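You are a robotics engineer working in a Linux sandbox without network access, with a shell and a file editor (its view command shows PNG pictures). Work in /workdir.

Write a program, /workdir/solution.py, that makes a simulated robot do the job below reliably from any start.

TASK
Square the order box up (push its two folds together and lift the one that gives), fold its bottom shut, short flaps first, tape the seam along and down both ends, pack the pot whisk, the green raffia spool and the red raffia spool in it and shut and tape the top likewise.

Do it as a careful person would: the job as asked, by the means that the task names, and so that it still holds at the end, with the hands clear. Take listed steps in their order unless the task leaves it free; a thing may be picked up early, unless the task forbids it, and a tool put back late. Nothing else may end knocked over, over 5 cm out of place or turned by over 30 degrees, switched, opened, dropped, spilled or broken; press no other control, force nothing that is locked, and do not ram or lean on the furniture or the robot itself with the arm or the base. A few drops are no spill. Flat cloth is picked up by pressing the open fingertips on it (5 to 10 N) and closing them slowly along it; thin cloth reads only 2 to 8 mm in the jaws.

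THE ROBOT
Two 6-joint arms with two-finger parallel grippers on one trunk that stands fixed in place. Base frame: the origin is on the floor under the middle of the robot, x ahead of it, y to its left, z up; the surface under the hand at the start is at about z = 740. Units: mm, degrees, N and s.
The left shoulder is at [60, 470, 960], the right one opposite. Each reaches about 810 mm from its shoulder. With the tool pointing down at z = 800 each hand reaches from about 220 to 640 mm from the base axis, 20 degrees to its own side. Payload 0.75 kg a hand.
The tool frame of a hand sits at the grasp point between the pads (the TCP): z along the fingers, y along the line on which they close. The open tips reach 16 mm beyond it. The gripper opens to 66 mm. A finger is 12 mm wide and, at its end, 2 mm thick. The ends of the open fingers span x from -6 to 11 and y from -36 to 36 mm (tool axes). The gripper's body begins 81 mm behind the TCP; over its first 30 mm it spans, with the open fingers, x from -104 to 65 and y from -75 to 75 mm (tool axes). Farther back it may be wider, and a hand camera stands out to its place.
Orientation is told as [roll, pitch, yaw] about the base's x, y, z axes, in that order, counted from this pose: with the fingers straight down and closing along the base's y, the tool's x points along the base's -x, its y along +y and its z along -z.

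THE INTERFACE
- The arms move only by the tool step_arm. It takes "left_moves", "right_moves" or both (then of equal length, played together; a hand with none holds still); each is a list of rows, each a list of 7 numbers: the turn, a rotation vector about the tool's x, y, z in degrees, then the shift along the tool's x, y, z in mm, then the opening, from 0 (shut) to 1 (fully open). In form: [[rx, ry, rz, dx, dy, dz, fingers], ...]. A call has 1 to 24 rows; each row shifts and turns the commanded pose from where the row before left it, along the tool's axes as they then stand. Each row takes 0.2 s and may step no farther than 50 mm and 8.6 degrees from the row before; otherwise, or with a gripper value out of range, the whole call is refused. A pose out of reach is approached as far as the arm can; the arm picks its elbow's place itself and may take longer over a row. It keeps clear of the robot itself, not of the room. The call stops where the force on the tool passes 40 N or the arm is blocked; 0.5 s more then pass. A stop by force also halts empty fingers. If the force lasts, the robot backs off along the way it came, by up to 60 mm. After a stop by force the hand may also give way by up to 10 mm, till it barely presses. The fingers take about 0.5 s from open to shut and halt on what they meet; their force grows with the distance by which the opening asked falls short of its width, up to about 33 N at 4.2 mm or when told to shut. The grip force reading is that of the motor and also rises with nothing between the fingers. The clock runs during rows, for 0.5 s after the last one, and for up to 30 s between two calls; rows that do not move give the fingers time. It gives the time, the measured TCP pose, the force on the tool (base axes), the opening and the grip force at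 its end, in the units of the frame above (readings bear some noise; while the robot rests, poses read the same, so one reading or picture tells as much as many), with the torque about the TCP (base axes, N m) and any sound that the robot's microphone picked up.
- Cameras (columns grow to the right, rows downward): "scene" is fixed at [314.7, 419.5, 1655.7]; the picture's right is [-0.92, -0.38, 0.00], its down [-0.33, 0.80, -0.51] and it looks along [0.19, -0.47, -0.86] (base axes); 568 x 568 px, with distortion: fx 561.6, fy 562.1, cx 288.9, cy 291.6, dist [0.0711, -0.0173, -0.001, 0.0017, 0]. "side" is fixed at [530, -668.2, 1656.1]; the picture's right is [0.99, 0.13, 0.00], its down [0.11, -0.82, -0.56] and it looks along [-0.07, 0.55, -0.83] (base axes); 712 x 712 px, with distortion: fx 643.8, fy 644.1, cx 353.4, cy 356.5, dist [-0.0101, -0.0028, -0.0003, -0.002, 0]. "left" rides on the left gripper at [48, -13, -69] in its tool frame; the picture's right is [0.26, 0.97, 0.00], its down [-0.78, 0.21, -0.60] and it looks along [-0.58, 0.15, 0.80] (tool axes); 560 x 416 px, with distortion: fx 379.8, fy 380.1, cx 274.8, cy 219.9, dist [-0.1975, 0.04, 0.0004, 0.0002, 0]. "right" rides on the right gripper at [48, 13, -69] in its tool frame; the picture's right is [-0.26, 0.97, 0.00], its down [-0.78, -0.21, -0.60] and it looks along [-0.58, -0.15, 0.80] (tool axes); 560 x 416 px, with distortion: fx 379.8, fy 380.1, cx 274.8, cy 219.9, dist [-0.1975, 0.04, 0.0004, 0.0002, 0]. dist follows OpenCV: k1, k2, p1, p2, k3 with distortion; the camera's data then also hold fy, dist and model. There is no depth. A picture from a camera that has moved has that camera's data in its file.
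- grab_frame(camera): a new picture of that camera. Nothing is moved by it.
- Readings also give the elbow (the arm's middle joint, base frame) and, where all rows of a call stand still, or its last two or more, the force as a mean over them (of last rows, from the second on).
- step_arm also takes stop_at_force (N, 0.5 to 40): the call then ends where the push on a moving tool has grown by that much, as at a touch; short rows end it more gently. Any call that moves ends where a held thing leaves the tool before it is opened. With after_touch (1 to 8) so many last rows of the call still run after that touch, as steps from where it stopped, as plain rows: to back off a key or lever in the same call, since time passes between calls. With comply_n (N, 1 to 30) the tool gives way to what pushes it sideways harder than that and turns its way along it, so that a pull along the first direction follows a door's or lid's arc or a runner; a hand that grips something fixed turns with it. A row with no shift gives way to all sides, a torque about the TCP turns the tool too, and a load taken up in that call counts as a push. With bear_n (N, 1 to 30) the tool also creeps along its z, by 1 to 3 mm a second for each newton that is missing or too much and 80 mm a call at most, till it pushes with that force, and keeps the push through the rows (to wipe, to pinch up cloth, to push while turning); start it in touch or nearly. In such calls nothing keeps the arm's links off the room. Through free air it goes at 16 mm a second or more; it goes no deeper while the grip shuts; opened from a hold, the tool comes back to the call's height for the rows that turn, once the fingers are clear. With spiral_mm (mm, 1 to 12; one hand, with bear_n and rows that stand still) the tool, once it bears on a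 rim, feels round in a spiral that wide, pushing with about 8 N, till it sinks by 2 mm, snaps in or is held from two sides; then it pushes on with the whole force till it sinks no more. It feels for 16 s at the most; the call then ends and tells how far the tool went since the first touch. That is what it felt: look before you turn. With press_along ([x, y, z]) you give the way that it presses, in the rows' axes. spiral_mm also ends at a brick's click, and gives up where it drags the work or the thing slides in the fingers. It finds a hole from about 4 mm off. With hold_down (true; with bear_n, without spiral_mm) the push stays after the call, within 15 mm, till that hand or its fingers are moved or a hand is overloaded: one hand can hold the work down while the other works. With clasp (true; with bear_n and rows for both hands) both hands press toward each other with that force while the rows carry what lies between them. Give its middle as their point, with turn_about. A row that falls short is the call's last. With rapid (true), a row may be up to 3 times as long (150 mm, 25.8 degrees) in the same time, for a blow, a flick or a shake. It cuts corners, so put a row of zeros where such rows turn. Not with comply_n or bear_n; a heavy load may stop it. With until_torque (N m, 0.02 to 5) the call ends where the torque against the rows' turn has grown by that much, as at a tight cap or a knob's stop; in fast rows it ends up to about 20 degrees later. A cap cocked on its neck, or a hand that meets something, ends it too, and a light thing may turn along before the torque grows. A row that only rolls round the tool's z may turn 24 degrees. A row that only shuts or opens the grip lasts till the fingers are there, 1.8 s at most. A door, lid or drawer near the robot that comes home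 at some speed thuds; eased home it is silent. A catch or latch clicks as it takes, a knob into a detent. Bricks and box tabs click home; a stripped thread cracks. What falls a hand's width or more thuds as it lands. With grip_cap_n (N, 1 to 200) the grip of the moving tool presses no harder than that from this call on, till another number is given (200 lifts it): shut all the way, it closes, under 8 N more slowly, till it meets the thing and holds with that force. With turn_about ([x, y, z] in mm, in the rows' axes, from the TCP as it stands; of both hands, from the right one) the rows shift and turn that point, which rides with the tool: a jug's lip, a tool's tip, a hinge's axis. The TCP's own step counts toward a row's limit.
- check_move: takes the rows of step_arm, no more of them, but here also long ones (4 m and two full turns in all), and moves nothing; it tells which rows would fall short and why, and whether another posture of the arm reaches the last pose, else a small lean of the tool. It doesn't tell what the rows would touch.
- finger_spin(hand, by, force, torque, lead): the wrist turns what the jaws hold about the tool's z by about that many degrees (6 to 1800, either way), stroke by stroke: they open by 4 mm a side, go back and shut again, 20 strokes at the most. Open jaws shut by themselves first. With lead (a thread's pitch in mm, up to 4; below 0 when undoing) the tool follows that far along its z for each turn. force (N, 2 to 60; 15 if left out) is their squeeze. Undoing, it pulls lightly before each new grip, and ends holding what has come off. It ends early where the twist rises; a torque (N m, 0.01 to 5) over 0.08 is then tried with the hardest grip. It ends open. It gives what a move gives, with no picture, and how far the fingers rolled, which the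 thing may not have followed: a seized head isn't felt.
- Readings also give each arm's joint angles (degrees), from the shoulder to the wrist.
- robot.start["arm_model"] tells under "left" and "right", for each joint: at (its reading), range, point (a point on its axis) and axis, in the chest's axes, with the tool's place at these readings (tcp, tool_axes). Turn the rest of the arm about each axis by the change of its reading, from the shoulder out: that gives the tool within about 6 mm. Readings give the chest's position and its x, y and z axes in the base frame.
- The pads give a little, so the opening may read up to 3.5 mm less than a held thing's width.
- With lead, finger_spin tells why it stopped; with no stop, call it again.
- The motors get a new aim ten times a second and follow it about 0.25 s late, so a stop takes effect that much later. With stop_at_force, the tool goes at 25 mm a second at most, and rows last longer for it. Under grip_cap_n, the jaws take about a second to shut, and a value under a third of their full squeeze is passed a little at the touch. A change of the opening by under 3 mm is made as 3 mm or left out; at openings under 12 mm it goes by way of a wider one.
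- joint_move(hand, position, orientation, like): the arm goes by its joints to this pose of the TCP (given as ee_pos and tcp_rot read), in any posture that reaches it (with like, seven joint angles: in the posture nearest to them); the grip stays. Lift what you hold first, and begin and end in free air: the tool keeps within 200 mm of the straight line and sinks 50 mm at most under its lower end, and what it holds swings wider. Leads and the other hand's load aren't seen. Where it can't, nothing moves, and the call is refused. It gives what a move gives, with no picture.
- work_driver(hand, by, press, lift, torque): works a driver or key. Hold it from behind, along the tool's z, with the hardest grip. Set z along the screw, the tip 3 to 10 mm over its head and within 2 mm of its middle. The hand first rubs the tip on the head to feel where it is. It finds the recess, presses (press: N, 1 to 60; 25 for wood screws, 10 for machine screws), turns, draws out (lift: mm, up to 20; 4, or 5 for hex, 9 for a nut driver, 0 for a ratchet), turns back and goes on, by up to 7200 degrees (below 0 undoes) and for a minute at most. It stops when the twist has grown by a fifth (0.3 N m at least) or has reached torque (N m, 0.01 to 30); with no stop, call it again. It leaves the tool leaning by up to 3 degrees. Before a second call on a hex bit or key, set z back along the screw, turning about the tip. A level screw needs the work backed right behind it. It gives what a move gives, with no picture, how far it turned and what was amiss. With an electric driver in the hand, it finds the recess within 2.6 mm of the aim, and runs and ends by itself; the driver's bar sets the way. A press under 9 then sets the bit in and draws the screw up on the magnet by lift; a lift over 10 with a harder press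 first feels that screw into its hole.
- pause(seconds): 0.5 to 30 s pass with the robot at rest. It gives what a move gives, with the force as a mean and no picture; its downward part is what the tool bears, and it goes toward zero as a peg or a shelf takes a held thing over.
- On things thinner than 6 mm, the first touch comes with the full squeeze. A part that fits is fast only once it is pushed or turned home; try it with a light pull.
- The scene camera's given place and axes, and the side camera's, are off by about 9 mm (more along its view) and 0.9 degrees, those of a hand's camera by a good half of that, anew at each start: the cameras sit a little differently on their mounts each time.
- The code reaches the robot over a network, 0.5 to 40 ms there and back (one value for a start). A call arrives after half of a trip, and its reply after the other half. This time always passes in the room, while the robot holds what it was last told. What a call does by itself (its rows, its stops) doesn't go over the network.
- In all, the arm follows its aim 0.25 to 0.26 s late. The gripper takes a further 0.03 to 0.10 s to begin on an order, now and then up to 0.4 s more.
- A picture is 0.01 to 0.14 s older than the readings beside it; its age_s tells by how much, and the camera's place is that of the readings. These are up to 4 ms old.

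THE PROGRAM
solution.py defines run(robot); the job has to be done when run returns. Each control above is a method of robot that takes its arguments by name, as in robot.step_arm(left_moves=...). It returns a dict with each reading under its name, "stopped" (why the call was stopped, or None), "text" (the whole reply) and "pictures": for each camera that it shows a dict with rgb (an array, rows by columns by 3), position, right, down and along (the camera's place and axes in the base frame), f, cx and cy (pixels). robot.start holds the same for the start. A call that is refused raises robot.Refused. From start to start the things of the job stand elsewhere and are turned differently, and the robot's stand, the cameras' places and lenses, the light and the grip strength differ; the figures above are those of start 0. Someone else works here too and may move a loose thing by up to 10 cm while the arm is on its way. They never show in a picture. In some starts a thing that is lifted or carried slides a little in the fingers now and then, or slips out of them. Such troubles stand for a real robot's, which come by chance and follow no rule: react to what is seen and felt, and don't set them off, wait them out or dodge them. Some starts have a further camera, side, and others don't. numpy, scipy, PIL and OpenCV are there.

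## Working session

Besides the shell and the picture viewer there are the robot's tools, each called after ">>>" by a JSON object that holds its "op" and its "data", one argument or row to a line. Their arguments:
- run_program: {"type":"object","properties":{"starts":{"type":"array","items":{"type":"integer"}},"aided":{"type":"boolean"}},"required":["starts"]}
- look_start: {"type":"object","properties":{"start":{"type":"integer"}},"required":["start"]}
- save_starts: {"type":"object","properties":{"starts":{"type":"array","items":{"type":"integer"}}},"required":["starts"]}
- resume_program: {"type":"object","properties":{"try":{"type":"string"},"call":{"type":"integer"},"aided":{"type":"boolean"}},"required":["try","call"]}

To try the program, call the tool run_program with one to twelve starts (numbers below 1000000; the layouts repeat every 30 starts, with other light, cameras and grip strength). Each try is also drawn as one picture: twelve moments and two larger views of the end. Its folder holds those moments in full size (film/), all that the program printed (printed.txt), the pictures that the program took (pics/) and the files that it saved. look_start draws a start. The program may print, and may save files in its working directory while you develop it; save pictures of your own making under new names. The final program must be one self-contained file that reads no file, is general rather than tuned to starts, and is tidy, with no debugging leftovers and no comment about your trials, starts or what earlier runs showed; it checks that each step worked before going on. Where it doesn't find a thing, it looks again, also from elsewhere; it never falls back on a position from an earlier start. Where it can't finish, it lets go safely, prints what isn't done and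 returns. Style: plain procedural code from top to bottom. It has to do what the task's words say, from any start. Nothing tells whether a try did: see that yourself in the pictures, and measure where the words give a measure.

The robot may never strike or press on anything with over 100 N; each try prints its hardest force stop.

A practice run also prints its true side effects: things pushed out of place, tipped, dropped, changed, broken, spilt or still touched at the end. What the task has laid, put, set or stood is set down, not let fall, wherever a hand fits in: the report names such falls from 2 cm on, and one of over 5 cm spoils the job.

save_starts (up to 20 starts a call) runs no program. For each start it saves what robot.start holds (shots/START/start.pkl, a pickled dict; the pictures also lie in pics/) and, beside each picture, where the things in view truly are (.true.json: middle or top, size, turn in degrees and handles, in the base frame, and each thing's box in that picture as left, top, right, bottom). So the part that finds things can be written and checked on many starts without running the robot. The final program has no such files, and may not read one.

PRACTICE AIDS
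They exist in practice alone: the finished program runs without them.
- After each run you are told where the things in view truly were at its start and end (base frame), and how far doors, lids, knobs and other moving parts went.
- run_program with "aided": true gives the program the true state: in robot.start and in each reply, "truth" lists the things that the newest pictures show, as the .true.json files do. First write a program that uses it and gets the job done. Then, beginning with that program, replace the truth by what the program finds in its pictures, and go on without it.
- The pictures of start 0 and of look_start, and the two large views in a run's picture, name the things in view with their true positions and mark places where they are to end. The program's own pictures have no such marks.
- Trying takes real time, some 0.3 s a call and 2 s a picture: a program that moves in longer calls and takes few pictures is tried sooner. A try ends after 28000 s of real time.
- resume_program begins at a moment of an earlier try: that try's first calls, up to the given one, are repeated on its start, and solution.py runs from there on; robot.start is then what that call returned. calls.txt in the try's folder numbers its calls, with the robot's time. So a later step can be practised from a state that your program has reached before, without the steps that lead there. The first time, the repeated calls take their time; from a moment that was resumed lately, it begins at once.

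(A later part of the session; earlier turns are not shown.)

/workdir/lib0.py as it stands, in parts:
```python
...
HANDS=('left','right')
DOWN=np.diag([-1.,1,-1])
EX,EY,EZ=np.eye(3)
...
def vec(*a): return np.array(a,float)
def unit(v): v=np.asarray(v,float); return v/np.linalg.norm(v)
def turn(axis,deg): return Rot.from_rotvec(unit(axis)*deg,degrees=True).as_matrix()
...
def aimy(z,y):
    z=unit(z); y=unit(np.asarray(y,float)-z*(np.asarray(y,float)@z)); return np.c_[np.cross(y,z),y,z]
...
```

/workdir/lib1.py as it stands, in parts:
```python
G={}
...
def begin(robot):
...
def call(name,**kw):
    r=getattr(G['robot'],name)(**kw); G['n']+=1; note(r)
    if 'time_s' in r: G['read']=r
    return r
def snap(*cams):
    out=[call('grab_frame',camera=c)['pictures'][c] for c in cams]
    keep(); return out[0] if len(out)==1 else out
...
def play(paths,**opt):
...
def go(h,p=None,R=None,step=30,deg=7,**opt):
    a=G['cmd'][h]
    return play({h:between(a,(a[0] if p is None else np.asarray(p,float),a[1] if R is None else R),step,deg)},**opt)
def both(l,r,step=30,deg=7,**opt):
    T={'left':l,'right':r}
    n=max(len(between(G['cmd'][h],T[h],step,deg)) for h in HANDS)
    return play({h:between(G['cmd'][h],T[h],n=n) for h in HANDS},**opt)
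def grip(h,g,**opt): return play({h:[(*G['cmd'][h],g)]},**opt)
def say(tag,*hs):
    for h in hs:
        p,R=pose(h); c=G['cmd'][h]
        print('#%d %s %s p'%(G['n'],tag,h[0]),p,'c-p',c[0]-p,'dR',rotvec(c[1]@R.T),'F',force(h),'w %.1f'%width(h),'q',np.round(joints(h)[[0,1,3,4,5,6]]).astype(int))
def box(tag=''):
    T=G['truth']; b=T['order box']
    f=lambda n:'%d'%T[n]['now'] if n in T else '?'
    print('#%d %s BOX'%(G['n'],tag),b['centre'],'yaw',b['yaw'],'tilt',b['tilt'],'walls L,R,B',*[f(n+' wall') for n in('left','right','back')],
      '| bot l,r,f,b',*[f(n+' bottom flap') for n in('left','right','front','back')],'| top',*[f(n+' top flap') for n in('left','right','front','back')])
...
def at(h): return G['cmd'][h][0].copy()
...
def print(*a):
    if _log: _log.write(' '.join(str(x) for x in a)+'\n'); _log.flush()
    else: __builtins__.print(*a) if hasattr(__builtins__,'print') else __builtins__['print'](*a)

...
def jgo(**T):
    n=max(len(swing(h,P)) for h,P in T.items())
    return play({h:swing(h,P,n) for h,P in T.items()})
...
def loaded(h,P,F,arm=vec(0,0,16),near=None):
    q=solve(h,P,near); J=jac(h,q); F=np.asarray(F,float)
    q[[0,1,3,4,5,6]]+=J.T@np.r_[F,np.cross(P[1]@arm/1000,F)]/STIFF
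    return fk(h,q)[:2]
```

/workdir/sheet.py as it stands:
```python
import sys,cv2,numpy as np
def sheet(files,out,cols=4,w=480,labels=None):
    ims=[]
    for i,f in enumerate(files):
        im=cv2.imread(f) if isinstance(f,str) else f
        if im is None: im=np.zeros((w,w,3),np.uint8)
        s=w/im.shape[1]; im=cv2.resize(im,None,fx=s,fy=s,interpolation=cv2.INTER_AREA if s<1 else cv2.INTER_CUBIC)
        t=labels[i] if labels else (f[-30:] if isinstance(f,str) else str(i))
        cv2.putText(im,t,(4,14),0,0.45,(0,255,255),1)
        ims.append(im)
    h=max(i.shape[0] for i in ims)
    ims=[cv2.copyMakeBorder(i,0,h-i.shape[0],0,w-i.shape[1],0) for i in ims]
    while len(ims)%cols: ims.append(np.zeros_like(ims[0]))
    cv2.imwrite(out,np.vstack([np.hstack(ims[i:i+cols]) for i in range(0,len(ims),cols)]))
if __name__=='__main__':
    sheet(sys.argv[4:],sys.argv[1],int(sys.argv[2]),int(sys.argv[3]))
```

View /workdir/v/a.png

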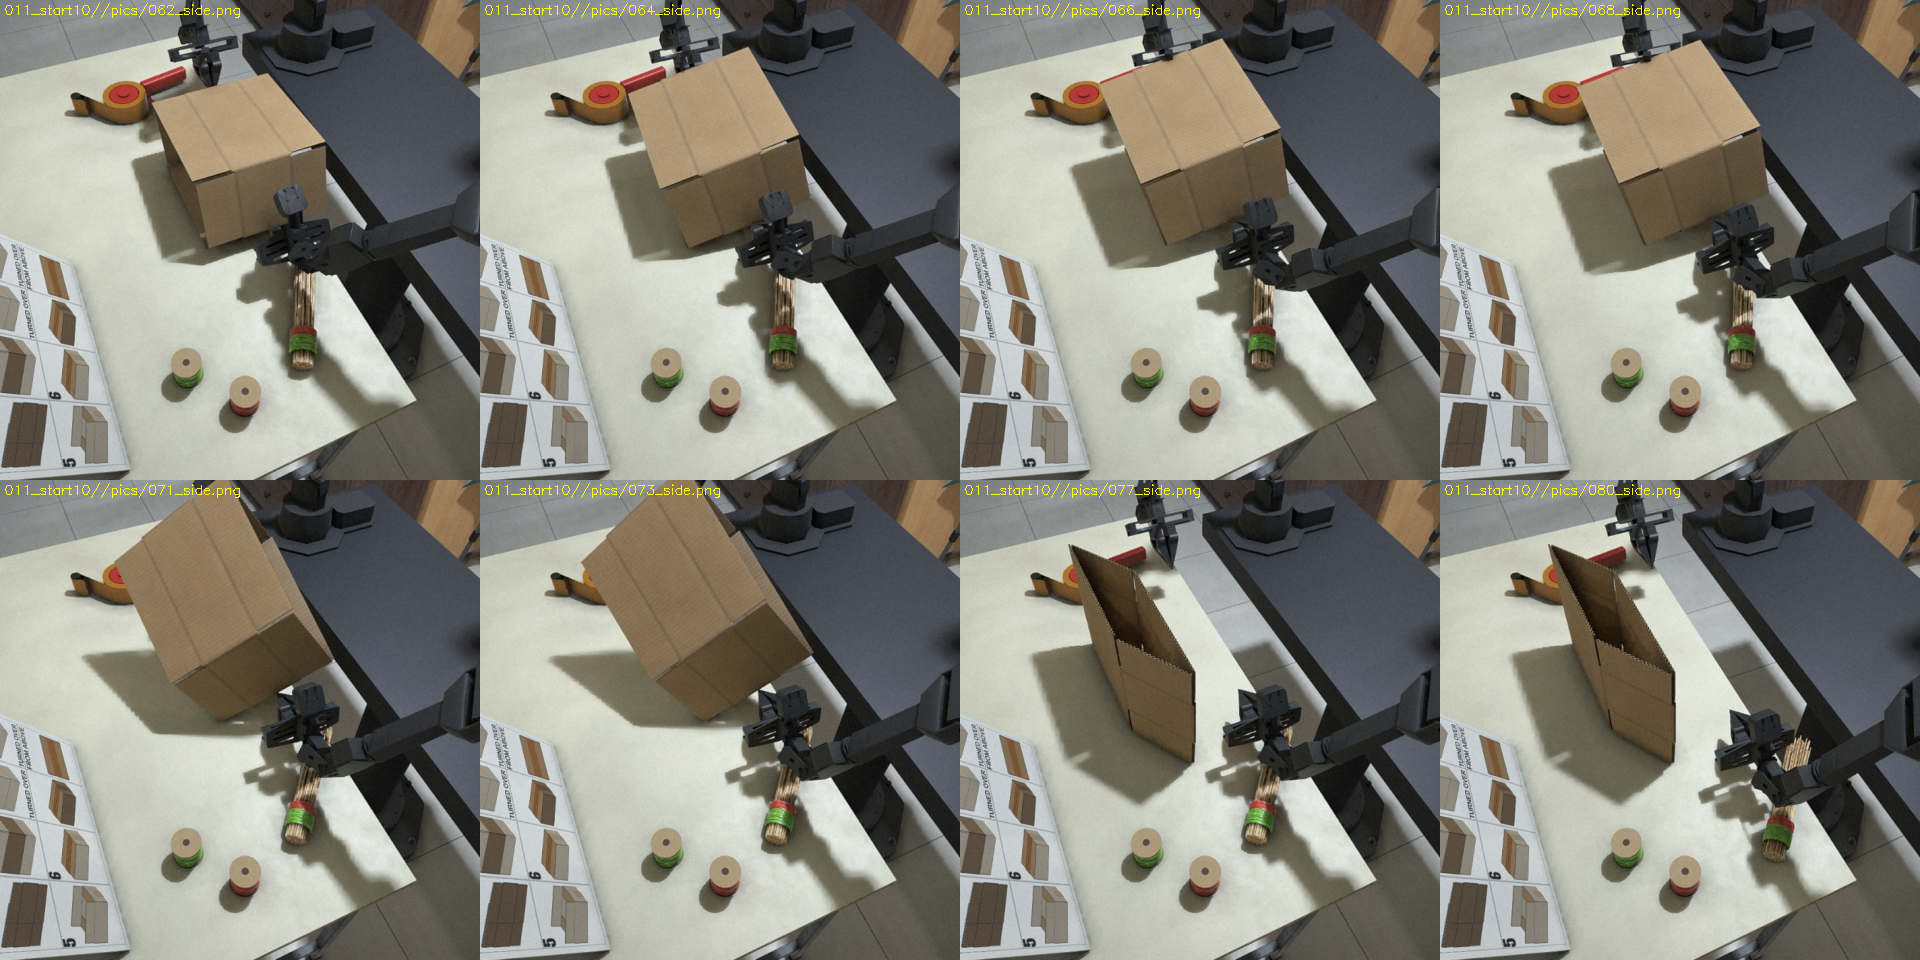

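```bash
cd /workdir
cat > e1.py <<'E'
def run(robot):
    begin(robot)
    T=G['truth']
    d=unit(vec(0.555,-0.83,0)); n=np.cross(EZ,d)
    pr=np.array(T['right wall']['centre']); pr[2]=936
    RR=aimy(-EZ,n)
    play({h:[(*G['cmd'][h],0.7)] for h in HANDS})
    both((at('left')+vec(0,100,100),G['cmd']['left'][1]),(at('right')+vec(0,-50,170),G['cmd']['right'][1]))
    jgo(left=(vec(330,200,1060),DOWN),right=(pr+EZ*110,RR)); go('right',pr); grip('right',0); say('pinch','right')
    go('right',pr+vec(-150,60,3),step=10); snap('side'); box()
    pl=np.array(T['left wall']['centre']); pl[2]=936; pr=at('right'); print(pl,T['right wall'])
    d=turn(EZ,T['order box']['yaw']+T['left wall']['now'])[:,0]; n=np.cross(EZ,d); RL=aimy(-EZ,n)
    jgo(left=(pl+EZ*110,RL)); go('left',pl); grip('left',0); say('pinch','left'); snap('side','left');box()
    pl=at('left'); a0=T['left wall']['now']
    for a,wait in((90,0),(90,20),(120,0),(150,0)):
        Z=turn(EZ,a-a0)
        both((pl,Z@RL),(pr,Z@RR),deg=4); say('sq',*HANDS)
        if wait: call('pause',seconds=wait)
        snap('side'); box('held %d'%a)
        Z=turn(EZ,a*0.6-a0); both((pl,Z@RL),(pr,Z@RR),deg=4); 
        grip('left',1);grip('right',1); snap('side'); box('free')
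        play({h:[(*G['cmd'][h],0)] for h in HANDS})
E
./mk e1.py
```

```text
(no output)
```

>>> {"op": "resume_program", "data": {
  "try": "011_start10",
  "call": 64,
  "aided": true
}}

```text
start 10: the program crashed; ended at 81 s after 8 calls; force stops 0; side effects: order whisk on the floor; order box right is still touched; order box back bottom is still touched; picture: runs/012_start10/film.png
truly, at the start (base frame, mm): order box middle [475.0, -135.0, 742.0], turned -90.0 degrees; pot whisk middle [382.0, 158.0, 764.0], turned 151.0 degrees; order box inside top [420.0, -135.0, 818.0], turned -90.0 degrees; green raffia spool middle [630.0, 189.0, 768.0], turned -151.0 degrees; red raffia spool middle [559.0, 273.0, 768.0], turned -26.0 degrees; order box left bottom flap middle [380.0, -72.0, 748.0], turned to 0.0 degrees (shut 90.0, open 0.0); order box front bottom flap middle [376.0, -135.0, 742.0], turned to 0.0 degrees (shut 90.0, open 0.0); order box left wall middle [475.0, -72.0, 748.0], turned to 2.0 degrees (shut 90.0, open 0.0); order box back bottom flap middle [376.0, -285.0, 751.0], turned to 0.0 degrees (shut 90.0, open 0.0); order box back wall middle [475.0, -285.0, 751.0], turned to 178.0 degrees (shut 90.0, open 0.0); order box left top flap middle [570.0, -72.0, 748.0], turned to 0.0 degrees (shut 90.0, open 0.0); order box front top flap middle [574.0, -135.0, 742.0], turned to 0.0 degrees (shut 90.0, open 0.0); order box right bottom flap middle [380.0, -348.0, 744.0], turned to -0.0 degrees (shut 90.0, open 0.0); order box right wall middle [475.0, -348.0, 744.0], turned to 2.0 degrees (shut 90.0, open 0.0); order box back top flap middle [574.0, -285.0, 751.0], turned to 0.0 degrees (shut 90.0, open 0.0); order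 box right top flap middle [570.0, -348.0, 744.0], turned to -0.0 degrees (shut 90.0, open 0.0)
truly, at the end (base frame, mm): order box middle [386.0, -37.0, 877.0], turned -106.0 degrees; pot whisk middle [-273.0, 1160.0, 25.0], turned 94.0 degrees; green raffia spool middle [630.0, 189.0, 768.0], turned -151.0 degrees; red raffia spool middle [559.0, 273.0, 768.0], turned -26.0 degrees; order box right bottom flap middle [386.0, -234.0, 972.0], turned to -4.5 degrees (shut 90.0, open 0.0); order box right wall middle [388.0, -233.0, 877.0], turned to 49.1 degrees (shut 90.0, open 0.0); order box back bottom flap middle [464.0, -162.0, 975.0], turned to 10.4 degrees (shut 90.0, open 0.0); order box back wall middle [471.0, -164.0, 877.0], turned to 130.9 degrees (shut 90.0, open 0.0); order box right top flap middle [387.0, -233.0, 782.0], turned to -0.6 degrees (shut 90.0, open 0.0); order box back top flap middle [472.0, -164.0, 778.0], turned to -2.6 degrees (shut 90.0, open 0.0); order box front bottom flap middle [386.0, -36.0, 976.0], turned to 0.1 degrees (shut 90.0, open 0.0); order box left bottom flap middle [469.0, 33.0, 971.0], turned to 0.0 degrees (shut 90.0, open 0.0); order box front top flap middle [386.0, -37.0, 778.0], turned to 1.3 degrees (shut 90.0, open 0.0); order box left wall middle [469.0, 33.0, 877.0], turned to 49.1 degrees (shut 90.0, open 0.0); order box left top flap middle [469.0, 33.0, 782.0], turned to -0.6 degrees (shut 90.0, open 0.0); red tape gun middle [499.0, -551.0, 769.0], turned 10.0 degrees
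truly, parts that move: order box left bottom flap turns from 90 (shut) to 0 (open) degrees: 0 at the start, 0 to 0 on the way, 0 at the end; order box front bottom flap turns from 90 (shut) to 0 (open) degrees: 0 at the start, 0 to 0.1 on the way, 0.1 at the end; order box left wall turns from 90 (shut) to 0 (open) degrees: 2 at the start, 2 to 75.7 on the way, 49.1 at the end; order box back bottom flap turns from 90 (shut) to 0 (open) degrees: 0 at the start, -2 to 10.4 on the way, 10.4 at the end; order box back wall turns from 90 (shut) to 0 (open) degrees: 178 at the start, 104.3 to 178 on the way, 130.9 at the end; order box left top flap turns from 90 (shut) to 0 (open) degrees: 0 at the start, -0.6 to 0 on the way, -0.6 at the end; order box front top flap turns from 90 (shut) to 0 (open) degrees: 0 at the start, 0 to 1.8 on the way, 1.3 at the end; order box right bottom flap turns from 90 (shut) to 0 (open) degrees: -0 at the start, -4.5 to 1.1 on the way, -4.5 at the end
Traceback (most recent call last):
  File "solution.py", line 172, in run
    jgo(left=(pl+EZ*110,RL)); go('left',pl); grip('left',0); say('pinch','left'); snap('side','left');box()
    ~~~^^^^^^^^^^^^^^^^^^^^^
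  File "solution.py", line 153, in jgo
    n=max(len(swing(h,P)) for h,P in T.items())
  File "solution.py", line 153, in <genexpr>
    n=max(len(swing(h,P)) for h,P in T.items())
              ~~~~~^^^^^
  File "solution.py", line 148, in swing
    q0=ik(h,*G['cmd'][h],joints(h)); q0=joints(h) if q0 is None else q0; q1=solve(h,P,q0)
                                                                            ~~~~~^^^^^^^^
  File "solution.py", line 144, in solve
    if c is None: raise RuntimeError('reach %s %s'%(h,P[0]))
                  ^^^^^^^^^^^^^^^^^^^^^^^^^^^^^^^^^^^^^^^^^^
RuntimeError: reach left [ 469.   33. 1046.]
```

```bash
cd /workdir; ./L 152; d=$(ls -d runs/*/ | tail -1); python3 sheet.py v/a.png 4 480 $(ls $d/pics/*side.png | tail -9| head -8)
```

```text
/workdir/runs/012_start10/
resumed /workdir/runs/011_start10/state/64.8.pkl 66
   #67 heard: thud, thud
#72 pinch r p [ 529.8 -285.7  938.1] c-p [-0.8 -1.3 -2.1] dR [0.2 0.  0.1] F [3.3 1.5 6.7] w 3.1 q [22 32 67  0 81 78]
#74  BOX [386.0, -37.0, 877.0] yaw -106.0 tilt 90 walls L,R,B 49 49 130 | bot l,r,f,b 0 -4 0 10 | top 0 0 1 -2
[469.  33. 936.] {'name': 'order box right wall', 'centre': [388.0, -233.0, 877.0], 'moves': 'turns', 'axis': [0.0, 0.0, 1.0], 'pivot': [349.0, -169.0, 
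```

View /workdir/v/a.png

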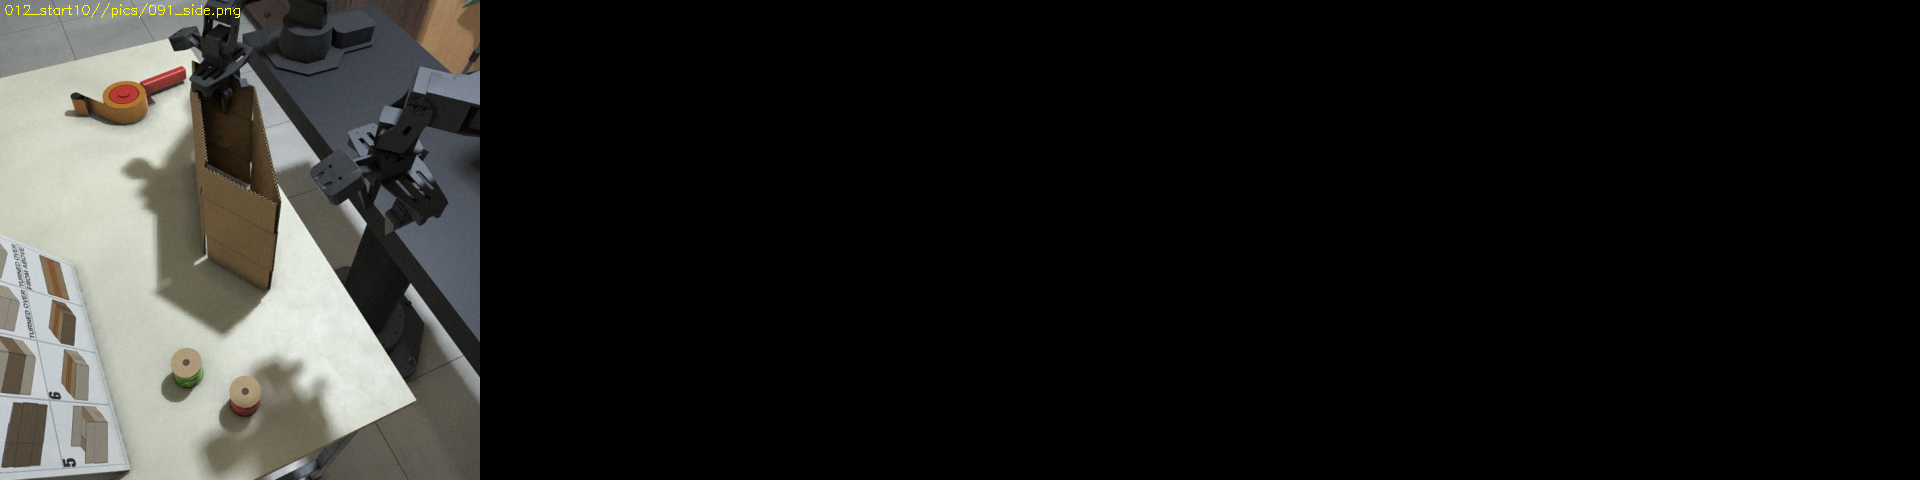

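```bash
cd /workdir; python3 - <<'E'
s=open('e1.py').read()
a=s.index("    d=unit(vec(0.555"); b=s.index("    pl=np.array")
s=s[:a]+"""    RR=turn(EZ,32)@G['cmd']['right'][1]
    go('right',at('right')+vec(0,10,0),RR,deg=3); snap('side'); box()
"""+s[b:]
s=s.replace("print(pl,T['right wall'])","print(pl)")
open('e1.py','w').write(s)
E
./mk e1.py
```

```text
(no output)
```

>>> {"op": "resume_program", "data": {
  "try": "012_start10",
  "call": 72,
  "aided": true
}}

```text
start 10: the program ran to its end; ended at 148 s after 36 calls; force stops 0; side effects: order whisk on the floor; order box right is still touched; order box left is still touched; picture: runs/013_start10/film.png
truly, at the start (base frame, mm): order box middle [475.0, -135.0, 742.0], turned -90.0 degrees; pot whisk middle [382.0, 158.0, 764.0], turned 151.0 degrees; order box inside top [420.0, -135.0, 818.0], turned -90.0 degrees; green raffia spool middle [630.0, 189.0, 768.0], turned -151.0 degrees; red raffia spool middle [559.0, 273.0, 768.0], turned -26.0 degrees; order box left bottom flap middle [380.0, -72.0, 748.0], turned to 0.0 degrees (shut 90.0, open 0.0); order box front bottom flap middle [376.0, -135.0, 742.0], turned to 0.0 degrees (shut 90.0, open 0.0); order box left wall middle [475.0, -72.0, 748.0], turned to 2.0 degrees (shut 90.0, open 0.0); order box back bottom flap middle [376.0, -285.0, 751.0], turned to 0.0 degrees (shut 90.0, open 0.0); order box back wall middle [475.0, -285.0, 751.0], turned to 178.0 degrees (shut 90.0, open 0.0); order box left top flap middle [570.0, -72.0, 748.0], turned to 0.0 degrees (shut 90.0, open 0.0); order box front top flap middle [574.0, -135.0, 742.0], turned to 0.0 degrees (shut 90.0, open 0.0); order box right bottom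 flap middle [380.0, -348.0, 744.0], turned to -0.0 degrees (shut 90.0, open 0.0); order box right wall middle [475.0, -348.0, 744.0], turned to 2.0 degrees (shut 90.0, open 0.0); order box back top flap middle [574.0, -285.0, 751.0], turned to 0.0 degrees (shut 90.0, open 0.0); order box right top flap middle [570.0, -348.0, 744.0], turned to -0.0 degrees (shut 90.0, open 0.0)
truly, at the end (base frame, mm): order box middle [258.0, -115.0, 876.0], turned -69.0 degrees; order box inside top [330.0, -87.0, 931.0], turned -69.0 degrees; green raffia spool middle [630.0, 189.0, 768.0], turned -151.0 degrees; red raffia spool middle [559.0, 273.0, 768.0], turned -26.0 degrees; order box right bottom flap middle [383.0, -223.0, 971.0], turned to -1.2 degrees (shut 90.0, open 0.0); order box left bottom flap middle [281.0, 38.0, 971.0], turned to -0.1 degrees (shut 90.0, open 0.0); order box right wall middle [383.0, -222.0, 876.0], turned to 85.3 degrees (shut 90.0, open 0.0); order box left wall middle [281.0, 37.0, 877.0], turned to 85.3 degrees (shut 90.0, open 0.0); order box back bottom flap middle [405.0, -70.0, 975.0], turned to 0.3 degrees (shut 90.0, open 0.0); order box right top flap middle [383.0, -223.0, 782.0], turned to -0.6 degrees (shut 90.0, open 0.0); order box left top flap middle [281.0, 38.0, 782.0], turned to -0.5 degrees (shut 90.0, open 0.0); order box back wall middle [405.0, -70.0, 877.0], turned to 94.7 degrees (shut 90.0, open 0.0); order box front bottom flap middle [257.0, -115.0, 975.0], turned to -1.4 degrees (shut 90.0, open 0.0); order box back top flap middle [405.0, -70.0, 778.0], turned to 1.2 degrees (shut 90.0, open 0.0); order box front top flap middle [258.0, -115.0, 778.0], turned to -0.0 degrees (shut 90.0, open 0.0); red tape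 gun middle [499.0, -551.0, 769.0], turned 10.0 degrees
truly, parts that move: order box left bottom flap turns from 90 (shut) to 0 (open) degrees: 0 at the start, -0.1 to 0.1 on the way, -0.1 at the end; order box front bottom flap turns from 90 (shut) to 0 (open) degrees: 0 at the start, -7.7 to 0.1 on the way, -1.4 at the end; order box left wall turns from 90 (shut) to 0 (open) degrees: 2 at the start, 2 to 130.5 on the way, 85.3 at the end; order box back bottom flap turns from 90 (shut) to 0 (open) degrees: 0 at the start, -7.2 to 10.4 on the way, 0.3 at the end; order box back wall turns from 90 (shut) to 0 (open) degrees: 178 at the start, 49.5 to 178 on the way, 94.7 at the end; order box left top flap turns from 90 (shut) to 0 (open) degrees: 0 at the start, -0.6 to 0 on the way, -0.5 at the end; order box front top flap turns from 90 (shut) to 0 (open) degrees: 0 at the start, -0.3 to 1.6 on the way, -0 at the end; order box right bottom flap turns from 90 (shut) to 0 (open) degrees: -0 at the start, -4.5 to 1.1 on the way, -1.2 at the end
```

```bash
cd /workdir; ./L 152; d=$(ls -d runs/*/ | tail -1); python3 sheet.py v/a.png 4 400 $(ls $d/pics/*side.png | tail -8)
```

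```text
/workdir/runs/013_start10/
resumed /workdir/runs/012_start10/state/81.2.pkl 74
#76  BOX [277.0, -56.0, 877.0] yaw -74.0 tilt 90 walls L,R,B 48 48 131 | bot l,r,f,b 0 -4 0 9 | top 0 0 1 -1
[309.  46. 936.]
#79 pinch l p [309.   46.  942.3] c-p [ 0.   0.  -6.3] dR [ 0.1 -0.   0.4] F [-2.1  1.8  4.2] w 2.8 q [60 29 71  0 80 34]
#81  BOX [276.0, -57.0, 876.0] yaw -73.0 tilt 90 walls L,R,B 48 48 131 | bot l,r,f,b 0 -4 0 9 | top 0 0 1 -1
#82 sq l p [307.7  45.8 942. ] c-p [ 1.3  0.2 -6. ] dR [-0.2 -0.1  2.7] F [-1.5  2.9  6.5] w 3.1 q [60 29 71  0 80 73]
#82 sq r p [ 384.8 -224.7  940. ] c-p [-5.8  7.7 -1. ] dR [0.6 0.3 3.6] F [ 2.  -1.3  3.5] w 3.1 q [37 13 97 -1 71 24]
#83 held 90 BOX [273.0, -105.0, 876.0] yaw -73.0 tilt 89 walls L,R,B 84 84 95 | bot l,r,f,b 0 -1 0 0 | top 0 0 1 0
#87 free BOX [260.0, -69.0, 876.0] yaw -67.0 tilt 90 walls L,R,B 48 48 131 | bot l,r,f,b 0 -1 0 0 | top 0 0 0 0
#89 sq l p [306.3  44.2 941. ] c-p [ 2.7  1.8 -5. ] dR [-0.  -0.2  2.5] F [-3.7  5.7  1.6] w 2.8 q [60 29 71  0 80 73]
#89 sq r p [ 383.3 -224.   938. ] c-p [-4.3  7.   1. ] dR [0.9 0.1 2.7] F [ 0.9 -2.   1.7] w 2.8 q [38 13 97 -1 71 23]
#91 held 90 BOX [259.0, -111.0, 876.0] yaw -69.0 tilt 90 walls L,R,B 82 82 97 | bot l,r,f,b 0 -1 0 0 | top 0 0 0 0
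#95 free BOX [255.0, -62.0, 876.0] yaw -69.0 tilt 90 walls L,R,B 50 50 129 | bot l,r,f,b 0 -1 0 0 | top 0 0 0 0
#97 sq l p [305.4  45.2 940.6] c-p [ 3.6  0.8 -4.6] dR [-0.4 -0.4  3.2] F [-1.4  1.9  5.5] w 3.8 q [ 60  29  71   0  80 103]
#97 sq r p [ 389.2 -231.8  937.9] c-p [-10.2  14.8   1.1] dR [1.3 0.4 4.2] F [-0.7 -7.1  1.4] w 3.8 q [36 13 97 -1 71 -6]
#98 held 120 BOX [275.0, -147.0, 876.0] yaw -68.0 tilt 90 walls L,R,B 105 105 74 | bot l,r,f,b 0 -1 0 0 | top 0 0 0 0
#102 free BOX [253.0, -86.0, 876.0] yaw -69.0 tilt 90 walls L,R,B 68 68 111 | bot l,r,f,b 0 -1 0 0 | top 0 0 0 0
#104 sq l p [304.6  45.4 939.5] c-p [ 4.4  0.6 -3.5] dR [-0.8 -0.1  5. ] F [-3.9  5.4  4.7] w 4.5 q [ 60  29  72   0  80 131]
#104 sq r p [ 395.4 -240.7  937.6] c-p [-16.4  23.7   1.4] dR [1.7 0.6 7.6] F [ 8.2 -4.8  2.2] w 4.2 q [ 35  13  97  -2  71 -34]
#105 held 150 BOX [306.0, -177.0, 876.0] yaw -68.0 tilt 90 walls L,R,B 130 130 49 | bot l,r,f,b 0 -1 -7 -7 | top 0 0 0 -2
#109 free BOX [258.0, -114.0, 876.0] yaw -69.0 tilt 90 walls L,R,B 86 86 93 | bot l,r,f,b 0 -1 -1 0 | top 0 0 0 1
```

View /workdir/v/a.png

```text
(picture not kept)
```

```bash
cd /workdir
tail -5 runs/013_start10/calls.txt; cat lib1.py | wc -l
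```

```text
104 143.6 s step_arm
105 144.8 s step_arm
106 146.8 s step_arm
107 146.8 s grab_frame
108 148.0 s step_arm
101
```

```bash
cd /workdir && ls && cat lib0.py && cat lib1.py && cat mk L
```

```text
L
__pycache__
e1.py
lib0.py
lib1.py
mk
pics
runs
sheet.py
shots
solution.py
start0
v
import numpy as np, cv2, pickle, os, time
from scipy.spatial.transform import Rotation as Rot
from scipy.optimize import least_squares
np.set_printoptions(precision=1, suppress=True, linewidth=200)
HANDS=('left','right')
DOWN=np.diag([-1.,1,-1])
EX,EY,EZ=np.eye(3)
SH={'left':np.array([60.,470,960]),'right':np.array([60.,-470,960])}
def vec(*a): return np.array(a,float)
def unit(v): v=np.asarray(v,float); return v/np.linalg.norm(v)
def turn(axis,deg): return Rot.from_rotvec(unit(axis)*deg,degrees=True).as_matrix()
def rot(rpy): return Rot.from_euler('xyz',rpy,degrees=True).as_matrix()@DOWN
def rpy(R): return Rot.from_matrix(R@DOWN).as_euler('xyz',degrees=True)
def rotvec(R): return Rot.from_matrix(R).as_rotvec(degrees=True)
def aimx(z,x):
    z=unit(z); x=unit(np.asarray(x,float)-z*(np.asarray(x,float)@z)); return np.c_[x,np.cross(z,x),z]
def aimy(z,y):
    z=unit(z); y=unit(np.asarray(y,float)-z*(np.asarray(y,float)@z)); return np.c_[np.cross(y,z),y,z]
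def fk(h,q):
    s=1 if h=='right' else -1
    R=turn(EZ,s*q[0])@turn(EY,q[1]); e=SH[h]+R@vec(60,0,300)
    R=R@turn(EY,q[3]); w=e+R@vec(0,0,300)
    R=R@turn(EZ,s*q[4])@turn(EY,q[5])@turn(EZ,s*q[6])
    return w+R[:,2]*199.7,R,e,w
def ik(h,p,R,near=None):
    s=1 if h=='right' else -1
    w=p-R[:,2]*199.7-SH[h]; q1=np.degrees(np.arctan2(w[1],w[0])); r=np.hypot(w[0],w[1]); d=np.hypot(r,w[2]); a=np.hypot(60,300)
    if d>a+300-0.5: return None
    el=np.degrees(np.arctan2(r,w[2])); ua=el-np.degrees(np.arccos((a*a+d*d-9e4)/(2*a*d))); fa=el+np.degrees(np.arccos((9e4+d*d-a*a)/(600*d)))
    q2=ua-11.31; q4=fa-q2
    M=(turn(EZ,q1)@turn(EY,fa)).T@R
    b=np.degrees(np.arccos(np.clip(M[2,2],-1,1))); a5=np.degrees(np.arctan2(M[1,2],M[0,2])); a7=np.degrees(np.arctan2(M[2,1],-M[2,0]))
    wr=lambda x:(x+180)%360-180
    c=[vec(s*q1,q2,0,q4,s*a5,b,s*a7),vec(s*q1,q2,0,q4,s*wr(a5+180),-b,s*wr(a7+180))]
    if near is None: return c
    return min(c,key=lambda q:np.abs(q-near)[4:].sum())
def project(cam,P):
    P=np.asarray(P,float); d=P-cam['position']; z=d@cam['along']; x=d@cam['right']/z; y=d@cam['down']/z
    k1,k2,p1,p2,k3=cam['dist']; r=x*x+y*y; g=1+r*(k1+r*(k2+r*k3))
    return np.stack([cam['f']*(x*g+2*p1*x*y+p2*(r+2*x*x))+cam['cx'],cam['fy']*(y*g+p1*(r+2*y*y)+2*p2*x*y)+cam['cy']],-1)
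def rays(cam,uv):
    K=np.array([[cam['f'],0,cam['cx']],[0,cam['fy'],cam['cy']],[0,0,1]])
    n=cv2.undistortPointsIter(np.asarray(uv,float).reshape(-1,1,2),K,np.asarray(cam['dist'],float),None,None,(3,30,1e-6)).reshape(-1,2)
    return n[:,:1]*cam['right']+n[:,1:]*cam['down']+cam['along']
def onplane(cam,uv,z):
    d=rays(cam,uv); return cam['position']+d*((z-cam['position'][2])/d[:,2])[:,None]
def loadcam(f):
    import json
    c={k:(np.array(v) if isinstance(v,list) else v) for k,v in json.load(open(f[:-4]+'.json')).items()}
    c['rgb']=cv2.imread(f)[...,::-1].copy(); return c
def warp(cam,o,u,v,nu,nv):
    a,b=np.meshgrid(np.arange(nu),np.arange(nv)); m=project(cam,o+a[...,None]*u+b[...,None]*v).astype(np.float32)
    return cv2.remap(cam['rgb'],m[...,0],m[...,1],cv2.INTER_CUBIC)
def jac(h,q):
    p,R,_,_=fk(h,q); J=[]
    for i in(0,1,3,4,5,6):
        d=np.array(q,float); d[i]+=0.01; p2,R2,_,_=fk(h,d); J.append(np.r_[(p2-p)/1000,np.radians(rotvec(R2@R.T))]/np.radians(0.01))
    return np.array(J).T
G={}
def pose(h): r=G['read']; return np.array(r[h+'_ee_pos']),rot(r[h+'_tcp_rot'])
def force(h): return np.array(G['read'][h+'_force'])
def joints(h): return np.array(G['read'][h+'_joint angles'])
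def width(h): return G['read'][h+'_grip_width']
def begin(robot):
    G.update(robot=robot,read=robot.start,n=0,truth={})
    G['cmd']={h:pose(h) for h in HANDS}; G['grip']={h:1.0 for h in HANDS}
    note(robot.start)
    if robot.start['time_s']>0:
        import glob
        t=robot.start['time_s']; key=np.array(robot.start['right_ee_pos']+robot.start['left_ee_pos']); best=None
        for f in sorted(glob.glob('/workdir/runs/*/state/*.pkl')):
            d=abs(float(os.path.basename(f)[:-4])-t)
            if d<0.35:
                s=pickle.load(open(f,'rb')); e=np.abs(np.array(s['key'])-key).max()+d
                if e<1.5 and (best is None or e<=best[0]): best=(e,f,s)
        if best: G.update(best[2]['G']); print('resumed',best[1],G['n']); note(robot.start)
        else: print('NO STATE'); raise SystemExit
    os.makedirs('state',exist_ok=True)
def note(r):
    for t in r.get('truth') or []: G['truth'][t['name'].replace('order box ','')]=t
def keep():
    r=G['read']
    pickle.dump({'key':r['right_ee_pos']+r['left_ee_pos'],'G':{k:v for k,v in G.items() if k not in('robot','read')}},open('state/%.1f.pkl'%r['time_s'],'wb'))
def call(name,**kw):
    r=getattr(G['robot'],name)(**kw); G['n']+=1; note(r)
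    if 'time_s' in r: G['read']=r
    return r
def snap(*cams):
    out=[call('grab_frame',camera=c)['pictures'][c] for c in cams]
    keep(); return out[0] if len(out)==1 else out
def between(a,b,step=30,deg=7,n=None):
    rv=rotvec(a[1].T@b[1])
    n=n or int(max(np.linalg.norm(b[0]-a[0])/step,np.linalg.norm(rv)/deg)+0.999) or 1
    return [(a[0]+(b[0]-a[0])*i/n,a[1]@Rot.from_rotvec(rv*i/n,degrees=True).as_matrix()) for i in range(1,n+1)]
def play(paths,**opt):
    n=max(len(p) for p in paths.values())
    for i in range(0,n,24):
        kw={}; end={}
        for h,path in paths.items():
            p,R=G['cmd'][h]; g=G['grip'][h]; rows=[]
            for k in range(i,min(n,i+24)):
                w=path[min(k,len(path)-1)]; g=w[2] if len(w)>2 else g
                rows.append([float(v) for v in (*rotvec(R.T@w[1]),*(R.T@(w[0]-p)),g)]); p,R=w[0],w[1]
            kw[h+'_moves']=rows; end[h]=(p,R); G['grip'][h]=g
        r=call('step_arm',**kw,**opt); G['cmd'].update(end)
        odd=[l for l in r['text'].split('\n') if not any(l.startswith(k) for k in('time_s','left_','right_','chest')) and 'joints allow' not in l and 'stops so far' not in l]
        if odd and 'as much as was asked' not in odd[-1]: print('   #%d'%G['n'],' | '.join(odd)[:150])
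        if r['stopped']:
            for h in (paths if 'as was asked' in r['text'] else HANDS): G['cmd'][h]=pose(h)
            keep(); return False
        keep()
    return True
def go(h,p=None,R=None,step=30,deg=7,**opt):
    a=G['cmd'][h]
    return play({h:between(a,(a[0] if p is None else np.asarray(p,float),a[1] if R is None else R),step,deg)},**opt)
def both(l,r,step=30,deg=7,**opt):
    T={'left':l,'right':r}
    n=max(len(between(G['cmd'][h],T[h],step,deg)) for h in HANDS)
    return play({h:between(G['cmd'][h],T[h],n=n) for h in HANDS},**opt)
def grip(h,g,**opt): return play({h:[(*G['cmd'][h],g)]},**opt)
def say(tag,*hs):
    for h in hs:
        p,R=pose(h); c=G['cmd'][h]
        print('#%d %s %s p'%(G['n'],tag,h[0]),p,'c-p',c[0]-p,'dR',rotvec(c[1]@R.T),'F',force(h),'w %.1f'%width(h),'q',np.round(joints(h)[[0,1,3,4,5,6]]).astype(int))
def box(tag=''):
    T=G['truth']; b=T['order box']
    f=lambda n:'%d'%T[n]['now'] if n in T else '?'
    print('#%d %s BOX'%(G['n'],tag),b['centre'],'yaw',b['yaw'],'tilt',b['tilt'],'walls L,R,B',*[f(n+' wall') for n in('left','right','back')],
      '| bot l,r,f,b',*[f(n+' bottom flap') for n in('left','right','front','back')],'| top',*[f(n+' top flap') for n in('left','right','front','back')])
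def tip(p,R): return (np.asarray(p,float)-R[:,2]*16,R)
def frame():
    b=G['truth']['order box']; c=np.array(b['centre']); u=turn(EZ,b['yaw'])[:,0]; c[2]=740
    return c,u,np.cross(EZ,u)
def at(h): return G['cmd'][h][0].copy()
def shift(l,r,**o): return both((at('left')+l,G['cmd']['left'][1]),(at('right')+r,G['cmd']['right'][1]),**o)
_log=open('log.txt','w') if 'runs' in os.getcwd() else None
def print(*a):
    if _log: _log.write(' '.join(str(x) for x in a)+'\n'); _log.flush()
    else: __builtins__.print(*a) if hasattr(__builtins__,'print') else __builtins__['print'](*a)

LO=vec(-175,-104,-1,2,-175,-105,-175); HI=vec(175,70,1,178,175,126,175)
def solve(h,P,near=None):
    c=ik(h,*P[:2])
    if c is None: raise RuntimeError('reach %s %s'%(h,P[0]))
    near=joints(h) if near is None else near
    return min(c,key=lambda q:np.abs(q-near)[4:].sum()+1000*((q<LO)|(q>HI)).any()+2*max(0,abs(q[4])-110))
def swing(h,P,n=None,step=35,deg=7):
    q0=ik(h,*G['cmd'][h],joints(h)); q0=joints(h) if q0 is None else q0; q1=solve(h,P,q0)
    for m in ([n] if n else range(1,200)):
        path=[fk(h,q0+(q1-q0)*i/m)[:2] for i in range(m+1)]
        if n or all(np.linalg.norm(a[0]-b[0])<step and np.linalg.norm(rotvec(a[1].T@b[1]))<deg for a,b in zip(path,path[1:])): return path[1:]
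def jgo(**T):
    n=max(len(swing(h,P)) for h,P in T.items())
    return play({h:swing(h,P,n) for h,P in T.items()})
STIFF=vec(1.2,5.5,5.0,1.2,1.7,1.2)
def loaded(h,P,F,arm=vec(0,0,16),near=None):
    q=solve(h,P,near); J=jac(h,q); F=np.asarray(F,float)
    q[[0,1,3,4,5,6]]+=J.T@np.r_[F,np.cross(P[1]@arm/1000,F)]/STIFF
    return fk(h,q)[:2]
#!/bin/bash
cd /workdir; cat lib0.py lib1.py "$@" > solution.py; python3 -m py_compile solution.py
#!/bin/bash
d=$(ls -d /workdir/runs/*/ | tail -1); echo $d; cut -c1-${1:-170} $d/log.txt
```

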